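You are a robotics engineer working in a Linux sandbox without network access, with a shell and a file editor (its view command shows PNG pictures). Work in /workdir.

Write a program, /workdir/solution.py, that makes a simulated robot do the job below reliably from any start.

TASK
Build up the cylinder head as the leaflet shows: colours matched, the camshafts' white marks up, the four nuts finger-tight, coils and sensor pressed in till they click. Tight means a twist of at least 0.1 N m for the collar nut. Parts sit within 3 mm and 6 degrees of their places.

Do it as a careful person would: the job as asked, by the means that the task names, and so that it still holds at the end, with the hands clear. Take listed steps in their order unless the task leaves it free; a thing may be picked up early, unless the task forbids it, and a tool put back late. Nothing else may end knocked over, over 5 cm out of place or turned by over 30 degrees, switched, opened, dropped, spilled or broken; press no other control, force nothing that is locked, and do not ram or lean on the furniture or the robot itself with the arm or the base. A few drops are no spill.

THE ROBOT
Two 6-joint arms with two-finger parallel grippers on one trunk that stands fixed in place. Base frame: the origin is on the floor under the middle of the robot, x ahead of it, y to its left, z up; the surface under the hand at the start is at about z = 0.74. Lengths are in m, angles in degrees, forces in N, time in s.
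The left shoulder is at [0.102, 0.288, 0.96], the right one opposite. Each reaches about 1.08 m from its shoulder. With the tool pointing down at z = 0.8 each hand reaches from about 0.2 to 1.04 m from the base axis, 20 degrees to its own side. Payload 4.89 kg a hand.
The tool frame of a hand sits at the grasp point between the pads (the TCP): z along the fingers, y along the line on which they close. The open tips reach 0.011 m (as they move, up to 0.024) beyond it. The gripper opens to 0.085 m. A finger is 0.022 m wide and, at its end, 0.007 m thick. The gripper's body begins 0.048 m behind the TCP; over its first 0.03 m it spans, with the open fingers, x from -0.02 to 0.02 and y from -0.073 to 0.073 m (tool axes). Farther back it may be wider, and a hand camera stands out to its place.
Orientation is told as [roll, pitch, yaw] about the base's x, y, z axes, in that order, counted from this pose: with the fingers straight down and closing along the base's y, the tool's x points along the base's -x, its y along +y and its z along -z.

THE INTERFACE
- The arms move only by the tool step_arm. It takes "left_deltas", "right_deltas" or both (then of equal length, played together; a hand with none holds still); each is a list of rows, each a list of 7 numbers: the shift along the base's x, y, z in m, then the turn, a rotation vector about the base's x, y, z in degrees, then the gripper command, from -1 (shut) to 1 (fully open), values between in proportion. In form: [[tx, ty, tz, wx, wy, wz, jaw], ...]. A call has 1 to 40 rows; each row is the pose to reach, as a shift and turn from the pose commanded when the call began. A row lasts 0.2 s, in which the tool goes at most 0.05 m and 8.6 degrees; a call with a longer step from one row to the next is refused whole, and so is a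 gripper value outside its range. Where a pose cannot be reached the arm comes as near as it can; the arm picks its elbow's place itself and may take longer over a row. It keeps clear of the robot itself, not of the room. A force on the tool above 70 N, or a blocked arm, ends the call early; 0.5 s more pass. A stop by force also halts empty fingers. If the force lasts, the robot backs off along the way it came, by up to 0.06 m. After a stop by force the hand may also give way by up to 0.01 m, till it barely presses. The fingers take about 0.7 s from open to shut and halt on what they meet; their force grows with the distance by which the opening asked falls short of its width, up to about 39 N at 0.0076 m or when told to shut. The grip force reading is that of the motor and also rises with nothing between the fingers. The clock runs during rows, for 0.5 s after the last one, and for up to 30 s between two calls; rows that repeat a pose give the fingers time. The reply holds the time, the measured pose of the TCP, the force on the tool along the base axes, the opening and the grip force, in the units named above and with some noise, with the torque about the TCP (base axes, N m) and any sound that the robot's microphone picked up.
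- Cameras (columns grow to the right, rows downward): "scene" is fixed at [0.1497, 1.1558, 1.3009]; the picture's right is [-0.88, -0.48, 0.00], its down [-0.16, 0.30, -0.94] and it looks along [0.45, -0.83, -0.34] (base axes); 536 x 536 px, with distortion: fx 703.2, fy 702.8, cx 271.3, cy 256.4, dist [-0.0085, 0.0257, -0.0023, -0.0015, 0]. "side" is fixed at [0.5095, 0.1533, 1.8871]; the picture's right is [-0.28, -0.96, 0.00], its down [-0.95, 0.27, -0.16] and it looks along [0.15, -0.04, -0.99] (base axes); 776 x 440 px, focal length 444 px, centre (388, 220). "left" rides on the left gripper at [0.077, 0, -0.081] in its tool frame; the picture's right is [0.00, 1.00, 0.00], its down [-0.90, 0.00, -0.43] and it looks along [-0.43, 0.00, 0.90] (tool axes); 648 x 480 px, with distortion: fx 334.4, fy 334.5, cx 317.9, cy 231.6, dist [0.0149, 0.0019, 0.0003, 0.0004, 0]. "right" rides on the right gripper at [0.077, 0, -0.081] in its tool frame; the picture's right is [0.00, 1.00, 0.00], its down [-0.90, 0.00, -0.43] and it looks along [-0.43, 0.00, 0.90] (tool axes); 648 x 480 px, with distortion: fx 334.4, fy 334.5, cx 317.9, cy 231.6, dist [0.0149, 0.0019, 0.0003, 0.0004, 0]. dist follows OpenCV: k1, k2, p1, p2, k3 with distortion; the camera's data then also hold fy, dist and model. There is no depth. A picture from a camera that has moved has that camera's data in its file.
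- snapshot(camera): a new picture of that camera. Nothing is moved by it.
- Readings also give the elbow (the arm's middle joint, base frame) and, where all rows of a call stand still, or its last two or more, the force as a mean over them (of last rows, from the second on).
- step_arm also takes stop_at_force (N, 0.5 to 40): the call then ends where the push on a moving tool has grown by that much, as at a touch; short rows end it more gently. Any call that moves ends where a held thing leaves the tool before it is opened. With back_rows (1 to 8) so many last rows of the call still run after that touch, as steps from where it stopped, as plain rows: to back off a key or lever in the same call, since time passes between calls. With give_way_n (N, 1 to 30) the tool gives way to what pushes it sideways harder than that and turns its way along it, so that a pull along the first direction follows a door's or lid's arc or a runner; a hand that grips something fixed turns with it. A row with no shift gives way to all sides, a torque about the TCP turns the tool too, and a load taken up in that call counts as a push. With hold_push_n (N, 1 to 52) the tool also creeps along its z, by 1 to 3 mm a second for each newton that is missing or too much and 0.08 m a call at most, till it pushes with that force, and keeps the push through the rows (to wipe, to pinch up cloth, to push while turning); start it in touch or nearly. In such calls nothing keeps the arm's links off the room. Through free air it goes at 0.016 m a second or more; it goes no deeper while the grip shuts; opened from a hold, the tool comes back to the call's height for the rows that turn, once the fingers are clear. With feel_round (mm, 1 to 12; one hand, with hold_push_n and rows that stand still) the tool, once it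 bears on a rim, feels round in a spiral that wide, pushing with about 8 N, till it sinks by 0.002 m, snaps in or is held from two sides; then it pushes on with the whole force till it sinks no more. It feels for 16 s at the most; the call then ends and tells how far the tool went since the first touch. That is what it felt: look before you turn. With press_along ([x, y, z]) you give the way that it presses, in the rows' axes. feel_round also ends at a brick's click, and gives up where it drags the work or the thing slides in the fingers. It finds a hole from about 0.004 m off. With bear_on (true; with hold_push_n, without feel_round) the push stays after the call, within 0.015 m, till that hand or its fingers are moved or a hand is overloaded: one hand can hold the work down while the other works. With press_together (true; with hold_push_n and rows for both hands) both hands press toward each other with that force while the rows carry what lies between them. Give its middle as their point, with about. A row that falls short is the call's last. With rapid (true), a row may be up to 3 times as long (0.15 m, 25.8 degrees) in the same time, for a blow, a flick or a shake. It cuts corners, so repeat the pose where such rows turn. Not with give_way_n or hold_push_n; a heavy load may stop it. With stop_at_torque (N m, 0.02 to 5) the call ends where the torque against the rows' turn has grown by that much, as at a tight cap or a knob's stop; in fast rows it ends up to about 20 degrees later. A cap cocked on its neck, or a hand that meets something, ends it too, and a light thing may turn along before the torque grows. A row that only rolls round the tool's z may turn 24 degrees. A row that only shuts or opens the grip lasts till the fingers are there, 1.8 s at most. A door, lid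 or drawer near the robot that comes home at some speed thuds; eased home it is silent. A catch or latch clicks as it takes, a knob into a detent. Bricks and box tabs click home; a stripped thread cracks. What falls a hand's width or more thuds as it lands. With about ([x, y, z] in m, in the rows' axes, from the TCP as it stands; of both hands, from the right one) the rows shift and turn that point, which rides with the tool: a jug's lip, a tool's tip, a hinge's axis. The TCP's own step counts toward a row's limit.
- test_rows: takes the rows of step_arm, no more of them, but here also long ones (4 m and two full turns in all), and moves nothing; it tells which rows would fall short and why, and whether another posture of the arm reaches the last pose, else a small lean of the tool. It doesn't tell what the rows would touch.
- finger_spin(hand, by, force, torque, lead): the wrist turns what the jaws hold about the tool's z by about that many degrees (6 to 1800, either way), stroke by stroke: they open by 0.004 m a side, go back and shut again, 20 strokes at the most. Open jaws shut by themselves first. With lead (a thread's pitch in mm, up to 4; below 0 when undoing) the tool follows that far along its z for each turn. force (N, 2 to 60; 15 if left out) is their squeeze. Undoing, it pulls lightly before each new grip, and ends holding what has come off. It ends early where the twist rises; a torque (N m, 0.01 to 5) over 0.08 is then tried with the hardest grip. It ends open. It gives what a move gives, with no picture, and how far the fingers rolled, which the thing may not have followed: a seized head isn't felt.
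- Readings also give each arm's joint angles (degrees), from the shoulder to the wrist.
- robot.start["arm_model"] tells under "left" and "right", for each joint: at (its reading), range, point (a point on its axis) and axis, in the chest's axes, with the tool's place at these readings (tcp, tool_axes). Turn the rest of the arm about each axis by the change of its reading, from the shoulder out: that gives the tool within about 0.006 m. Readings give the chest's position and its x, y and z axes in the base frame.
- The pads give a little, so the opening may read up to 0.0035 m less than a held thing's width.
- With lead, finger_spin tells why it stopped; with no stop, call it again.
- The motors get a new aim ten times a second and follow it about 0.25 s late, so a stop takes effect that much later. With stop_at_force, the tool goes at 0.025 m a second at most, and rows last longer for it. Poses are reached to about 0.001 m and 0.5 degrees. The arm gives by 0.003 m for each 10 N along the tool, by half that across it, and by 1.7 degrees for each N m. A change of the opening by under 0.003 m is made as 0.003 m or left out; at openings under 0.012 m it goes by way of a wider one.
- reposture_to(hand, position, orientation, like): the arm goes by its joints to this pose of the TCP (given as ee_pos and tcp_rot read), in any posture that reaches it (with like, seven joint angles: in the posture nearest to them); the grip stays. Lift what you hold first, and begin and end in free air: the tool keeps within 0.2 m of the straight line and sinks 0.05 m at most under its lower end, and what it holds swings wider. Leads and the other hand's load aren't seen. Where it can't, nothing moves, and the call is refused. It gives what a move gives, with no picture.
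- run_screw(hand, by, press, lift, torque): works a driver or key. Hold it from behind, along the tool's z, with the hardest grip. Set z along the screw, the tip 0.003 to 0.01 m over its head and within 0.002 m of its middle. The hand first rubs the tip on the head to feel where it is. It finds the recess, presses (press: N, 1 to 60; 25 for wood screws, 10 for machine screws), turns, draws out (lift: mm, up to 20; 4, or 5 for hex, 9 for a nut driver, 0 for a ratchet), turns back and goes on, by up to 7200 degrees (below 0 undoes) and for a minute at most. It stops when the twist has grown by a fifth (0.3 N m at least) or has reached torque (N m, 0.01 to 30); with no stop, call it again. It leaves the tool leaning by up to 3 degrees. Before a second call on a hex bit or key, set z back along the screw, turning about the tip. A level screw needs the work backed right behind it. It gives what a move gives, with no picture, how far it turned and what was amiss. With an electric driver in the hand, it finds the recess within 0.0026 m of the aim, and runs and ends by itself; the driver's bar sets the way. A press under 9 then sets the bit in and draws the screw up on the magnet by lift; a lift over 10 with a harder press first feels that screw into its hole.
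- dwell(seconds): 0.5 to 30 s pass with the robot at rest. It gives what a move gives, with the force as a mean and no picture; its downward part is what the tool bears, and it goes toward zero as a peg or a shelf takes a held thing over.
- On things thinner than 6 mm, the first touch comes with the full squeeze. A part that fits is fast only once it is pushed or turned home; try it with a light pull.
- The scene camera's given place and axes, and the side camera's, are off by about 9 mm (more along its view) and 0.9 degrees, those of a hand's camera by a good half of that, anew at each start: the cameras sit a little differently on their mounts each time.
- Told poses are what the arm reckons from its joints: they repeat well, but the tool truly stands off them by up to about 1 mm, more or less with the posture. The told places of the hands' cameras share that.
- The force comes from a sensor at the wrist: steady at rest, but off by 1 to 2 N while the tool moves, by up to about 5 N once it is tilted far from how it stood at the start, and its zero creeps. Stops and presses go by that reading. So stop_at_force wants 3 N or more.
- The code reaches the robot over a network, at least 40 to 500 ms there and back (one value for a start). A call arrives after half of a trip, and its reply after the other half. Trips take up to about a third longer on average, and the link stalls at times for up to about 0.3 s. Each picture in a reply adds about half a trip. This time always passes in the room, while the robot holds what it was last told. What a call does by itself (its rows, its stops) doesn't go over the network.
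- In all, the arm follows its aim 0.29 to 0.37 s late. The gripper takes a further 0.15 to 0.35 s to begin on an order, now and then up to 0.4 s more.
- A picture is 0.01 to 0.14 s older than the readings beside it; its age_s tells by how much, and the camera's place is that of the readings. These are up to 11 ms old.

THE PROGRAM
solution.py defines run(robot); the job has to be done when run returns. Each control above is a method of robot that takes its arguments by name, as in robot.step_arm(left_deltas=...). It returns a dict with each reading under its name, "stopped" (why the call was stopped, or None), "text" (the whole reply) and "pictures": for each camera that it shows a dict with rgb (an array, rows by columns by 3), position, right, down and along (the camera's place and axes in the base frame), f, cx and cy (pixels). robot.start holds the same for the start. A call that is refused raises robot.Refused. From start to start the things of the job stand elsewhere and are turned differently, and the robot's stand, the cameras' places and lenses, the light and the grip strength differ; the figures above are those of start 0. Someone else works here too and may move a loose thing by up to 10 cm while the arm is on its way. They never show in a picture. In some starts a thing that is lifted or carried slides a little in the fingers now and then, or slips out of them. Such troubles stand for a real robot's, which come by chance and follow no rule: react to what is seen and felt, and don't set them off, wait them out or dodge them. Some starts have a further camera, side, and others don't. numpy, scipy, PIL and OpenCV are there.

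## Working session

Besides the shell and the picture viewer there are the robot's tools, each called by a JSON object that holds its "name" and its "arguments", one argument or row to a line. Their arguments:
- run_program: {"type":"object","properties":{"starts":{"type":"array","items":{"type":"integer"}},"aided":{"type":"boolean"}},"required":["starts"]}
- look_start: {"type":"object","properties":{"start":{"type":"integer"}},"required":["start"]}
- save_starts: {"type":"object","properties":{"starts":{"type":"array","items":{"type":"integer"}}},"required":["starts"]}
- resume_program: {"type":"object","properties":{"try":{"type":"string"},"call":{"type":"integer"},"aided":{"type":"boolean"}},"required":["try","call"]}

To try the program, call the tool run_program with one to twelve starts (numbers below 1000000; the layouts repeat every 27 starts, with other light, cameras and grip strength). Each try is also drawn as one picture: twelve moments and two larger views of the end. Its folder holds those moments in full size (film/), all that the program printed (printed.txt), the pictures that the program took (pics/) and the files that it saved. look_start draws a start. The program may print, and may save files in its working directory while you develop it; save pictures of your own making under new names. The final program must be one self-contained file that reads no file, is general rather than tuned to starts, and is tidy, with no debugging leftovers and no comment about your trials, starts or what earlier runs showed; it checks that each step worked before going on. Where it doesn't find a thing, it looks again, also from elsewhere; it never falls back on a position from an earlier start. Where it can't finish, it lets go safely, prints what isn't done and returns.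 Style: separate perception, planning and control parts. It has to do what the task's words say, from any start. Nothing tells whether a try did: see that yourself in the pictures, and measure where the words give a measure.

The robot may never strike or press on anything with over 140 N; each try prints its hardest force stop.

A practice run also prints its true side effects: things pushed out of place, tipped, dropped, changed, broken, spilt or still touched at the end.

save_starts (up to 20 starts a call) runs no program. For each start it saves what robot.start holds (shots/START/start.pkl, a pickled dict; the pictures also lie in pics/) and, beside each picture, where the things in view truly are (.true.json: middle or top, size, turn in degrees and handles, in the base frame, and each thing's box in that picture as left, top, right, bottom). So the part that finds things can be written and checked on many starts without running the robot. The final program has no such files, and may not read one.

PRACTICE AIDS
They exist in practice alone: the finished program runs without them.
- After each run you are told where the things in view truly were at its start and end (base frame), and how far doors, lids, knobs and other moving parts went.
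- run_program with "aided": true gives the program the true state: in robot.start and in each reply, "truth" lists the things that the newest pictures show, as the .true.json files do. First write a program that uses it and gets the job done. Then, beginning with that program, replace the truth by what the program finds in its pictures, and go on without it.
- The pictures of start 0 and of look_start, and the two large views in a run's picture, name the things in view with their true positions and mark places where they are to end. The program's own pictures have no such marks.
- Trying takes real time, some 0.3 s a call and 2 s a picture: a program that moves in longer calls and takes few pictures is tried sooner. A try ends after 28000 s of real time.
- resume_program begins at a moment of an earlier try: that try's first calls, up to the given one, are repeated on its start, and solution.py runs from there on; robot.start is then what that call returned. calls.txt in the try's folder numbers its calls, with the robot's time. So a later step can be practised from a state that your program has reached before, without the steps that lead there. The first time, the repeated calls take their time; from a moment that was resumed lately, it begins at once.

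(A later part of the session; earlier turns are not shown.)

```bash
cd /workdir && cat src/60_arm.py src/70_lookout.py src/52_collision.py
```

```text
# ======================================================================================
# CONTROL: one arm with its gripper and camera
# ======================================================================================

class Trouble(Exception):
    """A step did not work as planned."""


class Arm:
    def __init__(self, robot, side):
        self.robot, self.side = robot, side
        self.kinematics = Kinematics(robot.start, side)
        self.planner = Planner(self.kinematics)
        outward = turn(EZ, 45 * np.sign(self.kinematics.shoulder[1]))
        self.parking = pose(self.kinematics.shoulder + outward @ [0.38, 0, 0.22], outward @ TOOL_DOWN)
        self.offset, self.clicked = np.zeros(3), False
        self.take_in(robot.start)
        self.asked = self.opening
        self.mount = inverse(self.pose) @ camera_frame(robot.start["pictures"][side])
        self.gains = np.ones(3)
        self.load, self.barred = (), []

    def take_in(self, reply, aim=None):
        """Keeps the readings. Rows count from the commanded pose, which is not told: aim is the estimate of it."""
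        def reading(name):
            return np.array(reply[f"{self.side}_{name}"], float)
        rotation = Rotation.from_euler("xyz", reading("tcp_rot"), degrees=True).as_matrix()
        self.pose = pose(reading("ee_pos") + self.offset, rotation @ TOOL_DOWN)
        self.force, self.torque = reading("force"), reading("ft_torque")
        self.opening = float(np.clip(reading("grip_width"), 0.0, FINGER_OPEN))
        self.clicked |= any(sound in str(reply.get("heard")) for sound in ("snap", "click"))
        self.reply = reply  #dev
        if aim is None or not np.less(apart(aim, self.pose), (1.6 * MM, 1.0)).all():
            aim = self.pose
        self.aim = between(aim, self.pose, 0.15)

    def follow(self, poses, opening=None, hold=0, **options):
        """Moves through the poses, one to a row. Gives the reason if the motion was stopped."""
        if opening is not None:
            self.asked = opening
        jaw = float(np.clip(2 * self.asked / FINGER_OPEN - 1, -1, 1))
        poses = np.concatenate([poses, np.repeat(poses[-1:], hold, axis=0)])
        while len(poses):
            turns = turn_vector(poses[:, :3, :3] @ self.aim[:3, :3].T)
            count = min(40, *np.flatnonzero(np.linalg.norm(turns, axis=1) > 165) + 1, len(poses))
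            rows = np.column_stack([poses[:, :3, 3] - self.aim[:3, 3], turns, np.full(len(poses), jaw)])
            try:
                reply = self.robot.step_arm(**{f"{self.side}_deltas": rows[:count].tolist()}, **options)
            except self.robot.Refused as refusal:
                return str(refusal)
            self.take_in(reply, None if reply["stopped"] else poses[count - 1])
            poses = poses[count:]
            if reply["stopped"]:
                return reply["stopped"]
            if len(poses) and not np.less(apart(self.aim, poses[0]), (0.049, 8.5)).all():
                return "the arm fell short"
        return None

    def slide(self, target, step=0.03, **options):
        return self.follow(glide(self.aim, target, step=step), **options)

    def rise(self, height, step=0.015):
        return self.follow(self.planner.drawn_in(glide(self.aim, shifted(self.aim, height * EZ), step=step), 2 * MM))

    def settle(self, target, within=0.35 * MM):
        """Goes to the target, and takes out the level distance that the joints' friction leaves."""
        self.slide(target, hold=1)
        for _ in range(3):
            miss = (target[:3, 3] - self.pose[:3, 3]) * [1, 1, 0]
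            if np.linalg.norm(miss) < within or self.follow(shifted(self.aim, 0.6 * miss)[None]):
                break

    def feel_down(self, depth, force, step):
        """Goes straight down by at most this depth, in steps. Tells whether something was met on the way."""
        drops = np.linspace(0, depth, int(np.ceil(depth / step)) + 1)[1:]
        return bool(self.follow(shifted(np.tile(self.aim, (len(drops), 1, 1)), -drops[:, None] * EZ), stop_at_force=force))

    def press(self, force, rows=3, **options):
        """Pushes straight down with this force."""
        return self.follow(self.aim[None], hold=rows - 1, hold_push_n=force, press_along=[0, 0, -1], **options)

    def spin(self, angle, **options):
        """Turns what the fingers hold, stroke by stroke. Gives how far, and whether the twist stopped it."""
        reply = self.robot.finger_spin(hand=self.side, by=angle, lead=np.sign(angle) * THREAD_PITCH / MM, **options)
        self.take_in(reply)
        self.asked = self.opening
        return reply["fingers rolled"], reply["stopped"]

    def grip(self, opening):
        self.follow(self.aim[None], opening)

    @property
    def wrist(self):
        return self.kinematics.solve(self.pose)[0][5]

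    def body(self):
        return hand_body(round(max(self.opening, self.asked), 3), self.load, 3 * MM)

    def solids(self, T):
        """The room that this arm takes up with its tool at T, for the other one to keep out of."""
        points = [self.kinematics.shoulder, *self.kinematics.solve(T)[2], T[:3, 3]]
        return [bar((a - 0.07 * unit(b - a)) / MM, (b + 0.07 * unit(b - a)) / MM, 100) for a, b in zip(points, points[1:])]

    def look(self):
        view = View(self.robot.snapshot(camera=self.side)["pictures"][self.side])
        view.arm, view.told_tool, view.opening = self, shifted(self.pose, -self.offset), self.opening
        return self.corrected(view)

    def corrected(self, view):
        """A view of this arm's camera, given what is known by now of the camera and the arm."""
        tips, links, _ = hand_solids(view.opening)
        view.tool = shifted(view.told_tool, self.offset)
        view.frame, view.screens = view.tool @ self.mount, moved(tips + links, view.tool)
        view.balance(self.gains)
        return view

    def shift_by(self, offset):
        """Takes into account that the tool truly stands this far off its told place."""
        self.pose, self.aim = shifted(np.array([self.pose, self.aim]), offset - self.offset)
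        self.offset = offset


# ======================================================================================
# CONTROL: getting to know the bench
# ======================================================================================

BENCH_LEVEL = 0.74
HEAD_SEARCH = [(0.72, -0.05), (0.55, -0.42), (0.55, 0.42), (0.45, -0.1), (0.9, -0.35), (0.9, 0.35), (0.25, -0.6), (0.25, 0.6)]
CALIBRATION_VIEWS = [(-150, 15), (-90, 42), (-30, 20), (25, 45), (85, 15), (145, 35)]


class Lookout:
    """Moves the arms, one at a time, and keeps the scene up to date."""

    def __init__(self, robot):
        self.robot = robot
        self.all_arms = [Arm(robot, side) for side in ("left", "right")]
        self.arms, self.active, self.scene = list(self.all_arms), None, None
        self.unknown = [box((-2000, 2000), (-2000, 2000), (0, BENCH_LEVEL / MM + 275))]

    def obstacles(self, arm, *without):
        others = [solid for other in self.all_arms if other is not arm for solid in other.solids(other.pose)]
        return others + self.unknown + (self.scene.obstacles(*without) if self.scene else [])

    def travel(self, arm, target, *without, opening=None, hold=1, way=None):
        self.use(arm)
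        if way is None:
            body = hand_body(round(max(arm.opening, arm.asked, opening or 0.0), 3), arm.load, 3 * MM)
            way = arm.planner.way(arm.aim, target, body, self.obstacles(arm, *without))
        if way is None:
            arm.barred.append(target)
            arm.rise(0.03)
            raise Trouble("no free way")
        stopped = arm.follow(way, opening, hold)
        if stopped or apart(arm.pose, target)[0] > 4 * MM:
            raise Trouble(f"the {arm.side} arm did not get to its pose ({stopped})")

    def park(self, arm):
        self.active = arm
        self.travel(arm, arm.parking, hold=0)
        self.active = None

    def use(self, arm):
        if self.active not in (arm, None):
            self.park(self.active)
        self.active = arm

    def view_of(self, target, distances, arms=None, opening=None, **wishes):
        """A picture of the target by the arm that sees it best, or None if none can."""
        options = []
        for arm in arms or self.arms:
            found = best_view(arm, target, distances, self.unknown + (self.scene.obstacles() if self.scene else []), **wishes)
            if found:
                far = np.linalg.norm(target - arm.kinematics.shoulder)
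                options.append((found[1] + 3 * far + 0.5 * (arm is not self.active), found[0], arm))
        if not options:
            return None
        _, T, arm = min(options, key=lambda option: option[0])
        self.travel(arm, T, opening=opening)
        return arm.look()

    def find_the_head(self):
        views = []
        for x, y in HEAD_SEARCH:
            views += filter(None, [self.view_of(np.array([x, y, BENCH_LEVEL]), (0.5, 0.46, 0.42), slant=5)])
            fit = views and find_head(views[-1], BENCH_LEVEL + DECK_HEIGHT * MM)
            if fit:
                self.scene = Scene(fit.pose)
                return views
        raise Trouble("the cylinder head was not found")

    def scan(self, views, times, distances=(0.42, 0.46, 0.5)):
        """Adds views until they show each place in the zone this many times."""
        points = zone_points(self.scene.head, 30) + 0.01 * EZ
        local = place(inverse(self.scene.head), points) / MM
        points = points[(np.abs(local[:, 0]) < 500) & (local[:, 1] > -240) & (local[:, 1] < 370)]
        solids = self.scene.solids()
        points = points[np.min([solid.distance(points) for solid in solids], axis=0) > 8 * MM]
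        if self.scene.bench is not None:
            points = points[self.scene.to_edge(points) > -0.02]
        distance, hopeless = np.linalg.norm(points[:, None] - points, axis=-1), np.zeros(len(points), bool)
        for _ in range(14):
            shown = sum(view.shows(points, solids, 20) & (angle_between(view.eye - points, EZ) < 42) for view in views)
            wanted = (shown < times) & ~hopeless
            gains = wanted * (np.exp(-(distance / 0.14) ** 2) @ wanted)
            if gains.max() < 3:
                break
            handy = np.linalg.norm(points - (self.active or self.arms[0]).pose[:3, 3], axis=1)
            best = np.argmax(gains * np.exp(-handy / 0.4))
            hopeless |= distance[best] < 0.05
            views += filter(None, [self.view_of(points[best], distances, slant=5, avoid=[view.eye for view in views if times > 1])])
        return views

    def calibrate_cameras(self):
        """Finds each camera's true place on its hand, and the head's exact pose."""
        heads = {}
        for arm in sorted(self.all_arms, key=lambda arm: arm is not self.active):
            views, found = [], None
            for shift in (0, 25):
                for wrist, slant in CALIBRATION_VIEWS:
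                    views += filter(None, [self.view_of(self.scene.head[:3, 3], (0.21, 0.25, 0.3), [arm], slant=slant, wrist=wrist + shift)])
                found = calibrate(views, arm.mount, self.scene.head)
                if found:
                    arm.mount, heads[arm] = found
                    arm.gains = white_balance([arm.corrected(view) for view in views], heads[arm])
                    break
        if not heads:
            raise Trouble("the cameras could not be calibrated")
        self.arms, poses = list(heads), np.array(list(heads.values()))
        self.scene.head = pose(poses[:, :3, 3].mean(0), Rotation.from_matrix(poses[:, :3, :3]).mean().as_matrix())
        for arm in self.arms:
            arm.shift_by(self.scene.head[:3, 3] - heads[arm][:3, 3])

    def survey(self):
        for arm in self.all_arms:
            self.park(arm)
        views = self.scan(self.find_the_head(), 1)
        self.unknown = moved([box((-2000, 2000), (-2000, 2000), (-500, 55)), box((-2000, 2000), (190, 2000), (-500, 210))], self.scene.head)
        self.calibrate_cameras()
        views = [view.arm.corrected(view) for view in views if view.arm in self.arms]
        self.scene.search(views)
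        for times in (2, 3):
            if any(self.scene.missing(kind) for kind in PARTS + [LEAFLET, BLOCK, CRADLE]):
                self.scene.search(self.scan(views, times))
        if not self.scene.missing(LEAFLET):
            self.unknown = []

    def look_round(self, target, distances, slants, before=(), **wishes):
        """Pictures of the target at these slants, each from another side than those before."""
        views = []
        for slant in slants:
            avoid = [view.eye for view in (*before, *views)]
            views += filter(None, [self.view_of(target, distances, opening=FINGER_OPEN, slant=slant, avoid=avoid, **wishes)])
        return views

    def look_for(self, kind, near):
        """Searches for a lost part, first round where it last was, then farther off, then everywhere."""
        scene, views = self.scene, []
        near = near * [1, 1, 0] + min(near[2], scene.level + 0.045) * EZ
        ring = near + turn(EZ, np.arange(0, 360, 72)) @ [0.17, 0, 0]
        everywhere = zone_points(scene.head, 220) + 0.03 * EZ
        for turn_of_search, centres in enumerate(([near], ring, everywhere, everywhere)):
            if turn_of_search == 0:
                views += self.look_round(near, (0.27, 0.31, 0.35), (8, 32, 32))
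            elif turn_of_search == 1:
                views += self.look_round(near, (0.42, 0.46, 0.38), (8, 28, 28), views)
            else:
                self.scan(views, turn_of_search)
            scene.forget_gone(views)
            for thing in scene.fallen(kind, views, [centre for centre in centres if scene.to_edge(centre) > -0.1])[:2]:
                if self.bears_out(thing, views):
                    return scene.search(views)
        raise Trouble(f"a {kind.name} can't be found")

    def bears_out(self, thing, views):
        """Adds a candidate to the scene if new pictures from close by show it too."""
        log('CANDIDATE', thing.kind.name, thing.middle * 1000, thing.pose[2, :3], round(thing.quality, 2))  #dev
        if thing.quality < 0.36:
            return False
        self.scene.things.append(thing)
        try:
            close = self.look_round(thing.middle, close_range(thing.kind), (15, 38), views[-3:])
        finally:
            self.scene.things.remove(thing)
        views += close
        if not close or not self.scene.track(thing, close, sway=3.0):
            return False
        thing.pose = likeliest(thing.kind, [refit(thing.kind, T, views, self.scene.solids(), 2 * MM, 3.0)
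                                            for T in (thing.pose, *thing.kind.mistakable(thing.pose))]).pose
        self.scene.add(thing, views)
        log('FOUND', thing.kind.name, thing.middle * 1000, thing.pose[2, :3], thing.seat and thing.seat.name)  #dev
        return True


def close_range(kind):
    """The distances from which a part is best looked at."""
    return (0.23, 0.27, 0.32) if kind.radius > 0.07 else (0.19, 0.23, 0.28, 0.33)


class Body:
    """Clusters of surface points that ride with the tool, each with the gap it wants to keep."""

    CLUSTER = 16

    def __init__(self, groups):
        clusters, gaps = [], []
        for solids, step, gap in groups:
            pending = [solid.skin(step) for solid in solids]
            while pending:
                points = pending.pop()
                if len(points) > self.CLUSTER:
                    order = np.argsort(points[:, np.argmax(np.ptp(points, axis=0))], kind="stable")
                    pending += np.array_split(points[order], 2)
                else:
                    clusters.append(np.resize(points, (self.CLUSTER, 3)))
                    gaps.append(gap)
        self.points, self.gaps = np.array(clusters), np.array(gaps)
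        self.centres = self.points.mean(1)
        self.radii = np.linalg.norm(self.points - self.centres[:, None], axis=-1).max(1)

    def clearance(self, poses, obstacles, cap=8 * MM):
        """For each tool pose, the room left beyond the wanted gaps, told up to cap."""
        result = np.full(len(poses), cap)
        centres = place(poses, self.centres)
        margins = self.radii + self.gaps + cap
        for obstacle, near in neighbours(centres, margins, obstacles):
            rows, clusters = np.nonzero((obstacle.distance(centres[:, near]) < margins[near]) & (result > -5 * MM)[:, None])
            distances = obstacle.distance(place(poses[rows], self.points[near[clusters]]))
            np.minimum.at(result, rows, distances.min(-1, initial=1.0) - self.gaps[near[clusters]])
        return result


def neighbours(tracks, margins, obstacles):
    """Each obstacle that may come within the margins of some tracks (poses x tracks x 3), with those tracks."""
    low, high = tracks.min(0, initial=9.0) - margins[:, None], tracks.max(0, initial=-9.0) + margins[:, None]
    bounds = np.array([obstacle.bounds for obstacle in obstacles]).reshape(-1, 2, 3)
    near = ((bounds[:, None, 0] < high) & (bounds[:, None, 1] > low)).all(-1)
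    return [(obstacles[i], np.flatnonzero(near[i])) for i in np.flatnonzero(near.any(1))]


@lru_cache(maxsize=64)
def hand_body(opening, load=(), load_gap=0.0):
    tips, links, body = hand_solids(opening)
    return Body([(tips, 4.5 * MM, 0.8 * MM), (links, 8 * MM, 2.5 * MM), (body, 11 * MM, 5 * MM),
                 (load, 7 * MM, load_gap)])


def lean_and_spin(R):
    """A tool orientation as its lean from straight down (a rotation vector) and its spin about the vertical."""
    lean = swing(-EZ, R[:3, 2])
    return turn_vector(lean), heading((lean.T @ R[:3, :3] @ TOOL_DOWN)[:, 0])


def tool_rotation(lean, spin):
    return Rotation.from_rotvec(lean, degrees=True).as_matrix() @ turn(EZ, spin) @ TOOL_DOWN


def glide(A, B, long_way=False, step=0.04, turn_step=7.0):
    """Poses from A (left out) to B along a straight line, starting and ending gently."""
    (lean_a, spin_a), (lean_b, spin_b) = lean_and_spin(A), lean_and_spin(B)
    spin = wrap(spin_b - spin_a)
    spin -= 360.0 * np.sign(spin) * long_way
    rows = max(np.linalg.norm(B[:3, 3] - A[:3, 3]) / step,
               np.hypot(np.linalg.norm(lean_b - lean_a), 1.15 * spin) / turn_step)
    speeds = np.ones(1) if rows < 0.3 else np.r_[0.5, np.ones(int(np.ceil(rows)) - 1), 0.5]
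    share = np.cumsum(speeds)[:, None] / speeds.sum()
    return pose(A[:3, 3] + share * (B[:3, 3] - A[:3, 3]),
                tool_rotation(lean_a + share * (lean_b - lean_a), spin_a + share[:, 0] * spin))


class Planner:
    """Finds poses and ways that one arm can take among the obstacles."""

    WRIST_RADIUS = 0.075

    def __init__(self, kinematics):
        self.kinematics = kinematics

    def reaches(self, poses, spare=6 * MM, margin=4.0):
        joints, left, _ = self.kinematics.solve(poses)
        limits = self.kinematics.limits
        inside = ((joints > limits[:, 0] + margin) & (joints < limits[:, 1] - margin)).all(-1)
        return inside & (left > spare) & (left < 0.56) & (np.abs(joints[..., 4] - 90) < 66)

    def clearance(self, poses, body, obstacles, cap=8 * MM):
        """Room round the hand, its load and the wrist at each pose."""
        joints = self.kinematics.solve(poses)[2]
        links = np.concatenate([joints, (joints[:, 1:] + joints[:, :-1]) / 2], axis=1)
        result = body.clearance(poses, obstacles, cap)
        for obstacle, near in neighbours(links, np.full(links.shape[1], self.WRIST_RADIUS + cap), obstacles):
            result = np.minimum(result, obstacle.distance(links[:, near]).min(-1) - self.WRIST_RADIUS)
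        return result

    def drawn_in(self, poses, spare=12 * MM):
        """The poses, drawn towards the shoulder where they lie out of reach."""
        for _ in range(3):
            lack = np.maximum(spare - self.kinematics.solve(poses)[1], 0.0)
            inward = unit((self.kinematics.shoulder - poses[..., :3, 3]) * [1, 1, 0])
            poses = shifted(poses, 1.1 * lack[..., None] * inward)
        return poses

    def leg(self, A, B):
        """A straight way from A to B on which the wrist turns the way that its stop allows, or None."""
        spare = min(12 * MM, *self.kinematics.solve(np.array([A, B]))[1])
        for long_way in (False, True):
            poses = self.drawn_in(glide(A, B, long_way), spare)
            joints = self.kinematics.solve(np.concatenate([A[None], poses]))[0]
            if np.abs(np.diff(joints, axis=0)).max() < 60 and np.abs(joints[:, 5]).max() < 174.5:
                return poses
        return None

    def column(self, T, height):
        """Poses from T up to this height, as straight up as the reach allows."""
        if height < T[2, 3] + MM:
            return T[None]
        spare = min(12 * MM, self.kinematics.solve(T)[1])
        return np.concatenate([T[None], self.drawn_in(glide(T, shifted(T, (height - T[2, 3]) * EZ)), spare)])

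    def keeps_clear(self, poses, body, obstacles, room):
        """Whether a way leaves this much room, or near its ends as much as there is."""
        poses = halved(halved(poses))
        clearances = self.clearance(poses, body, obstacles, 0.02)
        gone = np.linalg.norm(poses[:, None, :3, 3] - poses[[0, -1], :3, 3], axis=-1)
        wanted = np.min(clearances[[0, -1]] - 1.5 * MM + np.maximum(gone - 0.04, 0) / 6, axis=1)
        return (clearances >= np.minimum(wanted, room)).all()

    def way(self, A, B, body, obstacles):
        """The lowest way from A to B that keeps clear, going up, across and down if need be; or None."""
        low, high = sorted([A[2, 3], B[2, 3]])
        for room, height in product((0.012, 0.0), (low, *np.arange(high, max(low + 0.4, high + 0.1), 0.035))):
            up, down = self.column(A, height), self.column(B, height)
            across = self.leg(up[-1], down[-1])
            if across is not None:
                poses = np.concatenate([up, across, down[-2::-1]]) if len(down) > 1 else np.concatenate([up, across])
                if self.keeps_clear(poses, body, obstacles, room):
                    return poses[1:]
        return None


def halved(poses):
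    """A way with a further pose in the middle of each step."""
    middles = (poses[1:] + poses[:-1]) / 2
    middles[:, :3, :3] = Rotation.from_matrix(middles[:, :3, :3]).as_matrix()
    result = np.empty((2 * len(poses) - 1, 4, 4))
    result[::2], result[1::2] = poses, middles
    return result
```

```bash
cd /workdir && cat src/10_geometry.py src/20_things.py src/22_parts.py src/24_seats.py
```

```text
from functools import cached_property, lru_cache
from itertools import product

import cv2
import numpy as np
from scipy.ndimage import maximum_filter, minimum_filter, uniform_filter1d
from scipy.sparse import csr_matrix
from scipy.sparse.csgraph import dijkstra
from scipy.spatial.transform import Rotation

# ======================================================================================
# GEOMETRY: poses are 4 x 4 matrices, lengths are in m and angles in degrees
# ======================================================================================

MM = 0.001
EX, EY, EZ = np.eye(3)
TOOL_DOWN = np.diag([-1.0, 1.0, -1.0])


def unit(v):
    v = np.asarray(v, float)
    return v / np.maximum(np.linalg.norm(v, axis=-1, keepdims=True), 1e-12)


def dot(a, b):
    return np.sum(a * b, axis=-1)


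def wrap(angle):
    return (angle + 180.0) % 360.0 - 180.0


def turn(axis, angle):
    """Rotation matrix (or matrices) about an axis."""
    return Rotation.from_rotvec(np.asarray(angle, float)[..., None] * unit(axis), degrees=True).as_matrix()


def turn_vector(R):
    return Rotation.from_matrix(R).as_rotvec(degrees=True)


def swing(a, b):
    """The shortest rotation that takes direction a to direction b."""
    axis = np.cross(a, b)
    if np.linalg.norm(axis) < 1e-9:
        axis = np.cross(a, EX if abs(a[0]) < 0.9 else EY)
    return turn(axis, angle_between(a, b))


def angle_between(a, b):
    return np.degrees(np.arccos(np.clip(dot(unit(a), unit(b)), -1.0, 1.0)))


def signed_angle(a, b, axis):
    return np.degrees(np.arctan2(dot(np.cross(a, b), axis), dot(a, b) - dot(a, axis) * dot(b, axis)))


def heading(v):
    return np.degrees(np.arctan2(v[..., 1], v[..., 0]))


def pose(p=(0.0, 0.0, 0.0), R=np.eye(3)):
    p, R = np.asarray(p, float), np.asarray(R, float)
    T = np.zeros(np.broadcast_shapes(p.shape[:-1], R.shape[:-2]) + (4, 4))
    T[..., :3, :3], T[..., :3, 3], T[..., 3, 3] = R, p, 1.0
    return T


def inverse(T):
    R = np.swapaxes(T[..., :3, :3], -1, -2)
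    return pose(-np.einsum("...ij,...j->...i", R, T[..., :3, 3]), R)


def place(T, points):
    """Points given in the frame T, told in the frame in which T is given."""
    points = np.asarray(points, float)
    if T.ndim == 2:
        return points @ T[:3, :3].T + T[:3, 3]
    return points @ np.swapaxes(T[..., :3, :3], -1, -2) + T[..., None, :3, 3]


def shifted(T, shift):
    T = T.copy()
    T[..., :3, 3] += shift
    return T


def small_move(x):
    """Pose of a shift in mm and a rotation vector in degrees."""
    return pose(np.asarray(x[:3]) * MM, cv2.Rodrigues(np.radians(np.asarray(x[3:6], float)))[0])


def between(A, B, share):
    """The pose that lies this share of the way from A to B."""
    step = Rotation.from_rotvec(share * turn_vector(B[:3, :3] @ A[:3, :3].T), degrees=True).as_matrix()
    return pose(A[:3, 3] + share * (B[:3, 3] - A[:3, 3]), step @ A[:3, :3])


def apart(A, B):
    """Distance and angle between two poses."""
    return np.linalg.norm(A[:3, 3] - B[:3, 3]), np.linalg.norm(turn_vector(A[:3, :3] @ B[:3, :3].T))


# ======================================================================================
# THE THINGS: shapes in mm, each in a frame of its own
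# ======================================================================================

# The head's frame lies in the middle of its deck, x towards the sprockets, y towards the inlet.
DECK_HEIGHT = 66.0
WALL_TOP, BOSS_TOP, STUD_TOP = 22.5, 28.0, 52.0
ROW_Y = {"blue": 36.0, "red": -36.0}
BORE_X = (-62.0, 62.0, -28.0, 28.0)
WELL_X = (-45.0, 45.0)
WALL_X = (-90.0, 90.0)
STUD_Y = (60.0, -60.0)
LABEL_Y = 62.0
THREAD_PITCH = 1.25 * MM
CUE = {"blue": BLUE, "red": RED}
# The part of the bench that is searched and worked in, as limits along the head's x and y.
ZONE = np.array([(-560.0, 560.0), (-340.0, 440.0)])


def saddle_walls(foot, top, cue=ANY):
    """The two end walls of the head or of the cradle, with their slots for the camshafts."""
    solids, outlines = [], []
    for x in WALL_X:
        solids.append(box((x - 10, x + 10), (-73, 73), (foot, top - 9)))
        for y in ((-73.2, -45), (-27, 27), (45, 73.2)):
            solids.append(box((x - 10, x + 10), y, (top - 9, top)))
            outlines += rectangle((x - 9.9, x + 9.9), y, top, cue, 5.0)
    return solids, outlines


def head_model():
    solids, outlines = saddle_walls(0, WALL_TOP)
    solids += [box((-100, 100), (-73, 73), (-DECK_HEIGHT, -0.6)), box((-107, 107), (-82, 82), (-DECK_HEIGHT, -9)),
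               box((-123, 123), (-62, 62), (-DECK_HEIGHT, 11 - DECK_HEIGHT)), rod(12.2, 0, BOSS_TOP)]
    solids += [bar((x, -89, -33), (x, 89, -33), 19) for x in WELL_X]
    solids += [rod(4, WALL_TOP, STUD_TOP, x, y) for x in WALL_X for y in STUD_Y]
    for colour, radius in (("blue", 14.45), ("red", 13.05)):
        middle = np.sign(ROW_Y[colour]) * LABEL_Y
        outlines += [Ring(radius, -0.5, DARK, x, ROW_Y[colour], 20) for x in BORE_X]
        outlines += rectangle((-69.85, 69.85), (middle - 5.93, middle + 5.93), 0.5, CUE[colour], 3.5)
    outlines += [Ring(10.47, -0.5, DARK, x, count=20) for x in WELL_X]
    return Model(solids, outlines + [Ring(12.2, BOSS_TOP), Ring(8.05, BOSS_TOP - 0.2, DARK, count=16)])


HEAD = head_model()
DECK_SPOTS = np.array([(x, y, 0) for x in (-45, -8, 0, 8, 45) for y in (-50, -18, 18, 50)], float) * MM

FINGER_OPEN = 0.0853


def fingertip(opening):
    """How far the fingertips stand beyond the TCP at this opening."""
    return (np.sqrt(57.5 ** 2 - (opening / MM / 2 - 5.7) ** 2) - 33.0) * MM


def hand_solids(opening):
    """The hand in its tool frame: its fingertips, its linkages and its body."""
    half, tip = opening / MM / 2, fingertip(opening) / MM
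    crank = np.arcsin(37 / 57.5) - np.arcsin((half - 5.7) / 57.5) - 0.117
    tips, links = [], []
    for side in (-1, 1):
        knuckle = (0, side * (30.6 + 31.7 * np.cos(crank)), -83.5 + 31.7 * np.sin(crank))
        tips += [box((-11, 11), (side * half, side * (half + 7)), (tip - 37.5, tip)),
                 box((-8.5, 8.5), (side * (half + 7), side * (half + 13.3)), (tip - 37.5, tip - 6))]
        links += [box((-14, 14), (side * (half + 1), side * (half + 20)), (tip - 50, tip - 37.5)),
                  bar((0, side * (half + 25), tip - 44), knuckle, 15, 8),
                  bar((0, side * (half + 7.5), tip - 44), (0, side * 13, -77), 19, 6)]
    body = [box((-20, 20), (-26, 26), (-64, -48)), box((-20, 20), (-46, 46), (-102, -64)), rod(39, -200, -101),
            box((-57, -30), (-19, 19), (-122, -83)), bar((87, 0, -111), (76, 0, -87), 15, 16)]
    return tips, links, body


class Kind(Model):
    """A sort of loose thing.

    It is noticed by a blob of its tint, which lies about its mark. rests are the poses in which it may
    lie on a level top, the usual ones first, and spots tell which tints show where, to find its heading.
    """

    def __init__(self, name, count, solids, outlines, tint, mark, rests, spots=(), usual=1, sway=0.5, axis=EZ):
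        super().__init__(solids, outlines)
        self.name, self.count, self.tint, self.mark = name, count, tint, np.array(mark) * MM
        self.rests, self.usual, self.sway, self.axis = rests, usual, sway, axis
        self.spots = [(tint, np.array(points, float) * MM, weight) for tint, points, weight in spots]
        self.skin = np.concatenate([solid.skin(8 * MM) for solid in solids])
        self.middle = (self.skin.min(0) + self.skin.max(0)) / 2
        self.radius = np.linalg.norm(self.skin - self.middle, axis=1).max()

    def mistakable(self, T):
        """The poses in which the part fills about the same room as at T."""
        turns = turn(EY, [90, 180, 270] if self.axis is EY else [180])
        return T @ pose(self.middle) @ pose(R=turns) @ pose(-self.middle)

    def lies_as_usual(self, T):
        return any(abs(T[2, 2] - rest[2, 2]) < 0.3 for rest in self.rests[:self.usual])


def resting(height, pitch=90.0, axis=EY):
    """A pose on a level top, with the thing's z raised by pitch above the level and its x pointing up."""
    return pose(height * MM * EZ, turn(axis, pitch - 90))


def grid(xs, ys, zs):
    return np.stack(np.meshgrid(xs, ys, zs), -1).reshape(-1, 3)


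def tappet(colour, radius, dot_radius):
    outlines = [Ring(radius - 0.3, 24), Ring(dot_radius, 24, CUE[colour], facing=1), Flanks(radius, 2, 22, step=3.0),
                Ring(radius - 0.3, 0, facing=-1, least=-0.55)]
    return Kind(f"{colour} tappet", 4, [rod(radius, 0, 24)], outlines, colour, (0, 0, 24),
                [resting(0), resting(radius, 0), resting(24, -90)])


def camshaft(colour):
    solids = [rod(9.2, -15.2, 15.2), rod(8.3, -75, 75), rod(9.3, 79, 106.3), rod(9.3, -100.5, -79),
              rod(11.5, 75, 79), rod(11.5, -79, -75), rod(26.5, 106.3, 112.4)]
    outlines = [Flanks(9.2, -13, 13, CUE[colour]), Ring(9.3, -100.5, count=16)]
    outlines += [Ring(25, z, count=32) for z in (106.3, 112.4)]
    for way in (-1, 1):
        outlines += [Hoop(9.2, 15.2 * way, way, CUE[colour]), Hoop(11.5, 79 * way, way, count=16),
                     Flanks(9.3, 82 * way, 98 * way, step=3.0), Flanks(8.3, 37 * way, 53 * way, step=3.0)]
        for z in (28 * way, 62 * way):
            solids += [rod(12.5, z - 6, z + 6), rod(5.5, z - 6, z + 6, 10, 10 * way)]
            outlines += [Hoop(12.5, z + 6 * side, side, count=16) for side in (-1, 1)]
    shaft = grid([0], [0], [*range(-96, -18, 8), *range(20, 100, 8)])
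    kind = Kind(f"{colour} camshaft", 1, solids, outlines, colour, (0, 0, 0),
                [resting(32.3, 0), resting(18, 4.6), resting(43, 0)],
                [("grey", shaft, 1.0), ("grey", grid([0], [-20, -14, 14, 20], [109]), 0.3)], usual=3, sway=8.0)
    kind.marks = [Line((9.6, 2.6 * way, -14), (9.6, 2.6 * way, 14), -way * EY, CUE[colour], 1.5) for way in (-1, 1)]
    kind.marks += [Line((27.3, 2 * way, 106.3), (27.3, 2 * way, 112.4), way * EY, LIGHT, 1.0) for way in (-1, 1)]
    return kind


def bridge():
    def edge(x, z, stretches):
        return [Line((x, a, z), (x, b, z), (x, 0, z - 10), step=5.0) for a, b in stretches]

    top, feet = [(-68, 68)], [(-70, -48), (-24, 24), (48, 70)]
    outlines = [Ring(4.1, z, DARK, 0, y, 12, facing) for y in STUD_Y for z, facing in ((20, 1), (0, -1))]
    underside = [Line((-8, y, 0), (8, y, 0), EY) for y in (-71.3, -45.5, -26.5, 26.5, 45.5, 71.3)]
    for way in (-1, 1):
        x = 9.85 * way
        outlines += edge(x, 20, top) + [Line((-7, 71.3 * way, 20), (7, 71.3 * way, 20), way * EY)]
        underside += edge(x, 0, feet)
        arches = [[(x, y + 9.5 * np.cos(a), 9.5 * np.sin(a)) for a in np.linspace(0, np.pi, 5)] for y in ROW_Y.values()]
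        side = [Line(a, b, EZ) for arch in arches for a, b in zip(arch, arch[1:])]
        outlines.append(Face(way * EX, side + edge(x, 0, feet)))
    spots = [("hole", [(0, -60, 20)], 0.4), ("grey", grid([-5, 5], range(-48, 49, 12), [20]), 1.0),
             ("bench", grid([-22, 22], range(-48, 49, 24), [20]), 0.3)]
    return Kind("bridge", 2, [box((-10, 10), (-73, 73), (0, 20))], outlines + [Face(-EZ, underside)], "hole", (0, 60, 20),
                [resting(0), resting(10, 0), resting(20, -90)], spots, axis=EY)


def nut():
    corners = [7.7 * turn(EZ, angle) @ EX + 14 * EZ for angle in range(0, 361, 60)]
    outlines = [Line(a, b, (a + b) * [1, 1, 0], step=1.9) for a, b in zip(corners, corners[1:])]
    outlines += [Ring(3.9, 14, DARK, count=16, facing=1), Ring(3.9, 0, DARK, count=16, facing=-1), Ring(8.7, 1.0)]
    return Kind("nut", 4, [rod(6.7, 2, 14), rod(8.7, 0, 2)], outlines, "brass", (0, 0, 8),
                [resting(0), resting(8.6, -8), resting(14, -90)])


def sensor():
    outlines = [Flanks(7, 4, 12), Flanks(11.8, 21, 37, GREEN), Ring(11.8, 20), Ring(11.8, 38), Ring(6.5, 44, count=16),
                Ring(5.6, 0, count=16), Hoop(7.3, 12.5, -1, RED, 16), Hoop(7.3, 15.5, 1, RED, 16)]
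    spots = [("bench", grid([0], [-3, 3], [3, 8, 13]), -1.0), ("green", grid([0], [-9, 9], [23, 29, 35]), 1.0)]
    return Kind("sensor", 1, [rod(7, 2, 20), rod(5.6, 0, 2), rod(11.8, 20, 38), rod(6.5, 38, 44)], outlines,
                "green", (0, 0, 29), [resting(12, 0), resting(0), resting(44, -90)], spots, sway=1.5)


def coil():
    outlines = [Flanks(9.8, 3, 18, RED), Ring(9.8, 0), Hoop(9.8, 21, 1, RED), Flanks(9.75, 24, 72, step=3.0),
                Flanks(15, 79, 92, step=3.0), Ring(15, 76.5), Ring(15, 94), Ring(7.5, 101, count=16)]
    return Kind("coil", 2, [rod(9.8, 0, 76.5), rod(15, 76.5, 94), rod(7.5, 94, 101)], outlines, "red", (0, 0, 10.5),
                [resting(10, 3.5), resting(0), resting(101, -90)],
                [("grey", grid([0], [-5, 5], range(27, 92, 8)), 1.0)], sway=2.0)


def block():
    outlines = rectangle((-88, 88), (-28, 28), 32, WOOD, 4.0)
    outlines += [Ring(radius, 32, DARK, x, count=16) for x, radius in ((-62, 10.9), (0, 10.9), (62, 7.6))]
    around = [*grid(range(-80, 81, 32), [-46, 46], [32]), *grid([-106, 106], [-18, 0, 18], [32])]
    spots = [("wood", grid(range(-80, 81, 32), [-20, 20], [32]), 1.0), ("bench", around, 1.0)]
    return Kind("block", 1, [box((-88, 88), (-28, 28), (0, 32))], outlines, "wood", (0, 0, 32), [resting(0)], spots)


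def cradle():
    solids, outlines = saddle_walls(0, 32, WOOD)
    outlines += rectangle((-78, 78), (-60, 60), 8, WOOD, 5.0)[:2]
    inside = [*grid(WALL_X, [-64, -14, 0, 14, 64], [32]), *grid(range(-66, 67, 33), [-10, 10], [8])]
    around = [*grid(range(-50, 51, 25), [-76, 76], [8]), *grid([-122, 122], [-70, 0, 70], [32])]
    return Kind("cradle", 1, solids + [box((-80, 80), (-60, 60), (0, 8))], outlines, "wood", (0, 0, 20), [resting(0)],
                [("wood", inside, 1.0), ("bench", around, 1.0)])


def leaflet():
    lean = pose(R=turn(EX, 60))
    corners = place(lean, [(-215, 0, 0), (215, 0, 0), (215, 306, 0), (-215, 306, 0)])
    outlines = [Line(a, b, np.cross(b - a, lean[:3, 2]), LIGHT, 8.0) for a, b in zip(corners, np.roll(corners, -1, 0))]
    rim = [*grid(range(-200, 201, 40), [9], [0]), *grid([-206, 206], range(30, 300, 40), [0])]
    around = [*grid(range(-200, 201, 40), [-18], [0]), *grid([-230, 230], range(30, 300, 40), [0])]
    solids = moved([box((-215, 215), (0, 306), (-6, 0))], lean) + [box((-215, 215), (153, 300), (0, 262))]
    return Kind("leaflet", 1, solids, outlines, "white", (0, 0, 0), [resting(0)],
                [("white", place(lean, rim), 1.0), ("white", place(lean, around), -1.0)])


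TAPPETS = {"blue": tappet("blue", 14.0, 8.2), "red": tappet("red", 12.5, 7.3)}
CAMSHAFTS = {colour: camshaft(colour) for colour in ROW_Y}
BRIDGE, NUT, SENSOR, COIL = bridge(), nut(), sensor(), coil()
BLOCK, CRADLE, LEAFLET = block(), cradle(), leaflet()
PARTS = [*TAPPETS.values(), *CAMSHAFTS.values(), BRIDGE, NUT, SENSOR, COIL]


class Seat:
    """A part's place in the head. Until it is finished, the part may stand proud by so many mm."""

    def __init__(self, name, kind, x, y, z, R=np.eye(3), proud=0.0):
        self.name, self.kind, self.pose, self.proud = name, kind, pose(np.array([x, y, z]) * MM, R), proud * MM

    def holds(self, T):
        """Whether a part at this pose in the head's frame is in the seat; its turn about its own z is left aside."""
        off = place(T, self.kind.middle) - place(self.pose, self.kind.middle)
        askew = self.kind is BRIDGE and abs(T[1, 0]) > 0.06
        return (np.linalg.norm(off[:2]) < 2.5 * MM and -3 * MM < off[2] < self.proud + 2.5 * MM and not askew
                and angle_between(T[:3, 2], self.pose[:3, 2]) < (4 if self.kind.radius > 0.07 else 12))

    def pockets(self, kind):
        """The poses in which a part may have fallen into this seat while it is empty."""
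        if kind is self.kind:
            return [T for rise in {0.0, self.proud} for top in [shifted(self.pose, rise * EZ)] for T in (top, *kind.mistakable(top))]
        return [pose([*self.pose[:2, 3], -20 * MM])] if kind is SENSOR and self.kind is COIL else []


def assembly_stages():
    """The seats in the leaflet's order, in the stages after which the work is looked over."""
    tappets = [Seat(f"{colour} tappet {i + 1}", TAPPETS[colour], x, ROW_Y[colour], -15)
               for colour in ROW_Y for i, x in enumerate(BORE_X)]
    shafts = [Seat(f"{colour} camshaft", CAMSHAFTS[colour], 0, ROW_Y[colour], WALL_TOP, np.array([EZ, -EY, EX]).T) for colour in ROW_Y]
    bridges = [Seat(f"bridge {i + 1}", BRIDGE, x, 0, WALL_TOP) for i, x in enumerate(WALL_X)]
    nuts = [Seat(f"nut {i + 1}", NUT, x, y, WALL_TOP + 20, proud=7.7) for i, (x, y) in enumerate(product(WALL_X, STUD_Y))]
    sensor = [Seat("sensor", SENSOR, 0, 0, BOSS_TOP - 20, proud=1.1)]
    coils = [Seat(f"coil {i + 1}", COIL, x, 0, -29, proud=1.1) for i, x in enumerate(WELL_X)]
    return [tappets, shafts + bridges, nuts + sensor + coils]


STAGES = assembly_stages()
SEATS = [seat for stage in STAGES for seat in stage]
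```

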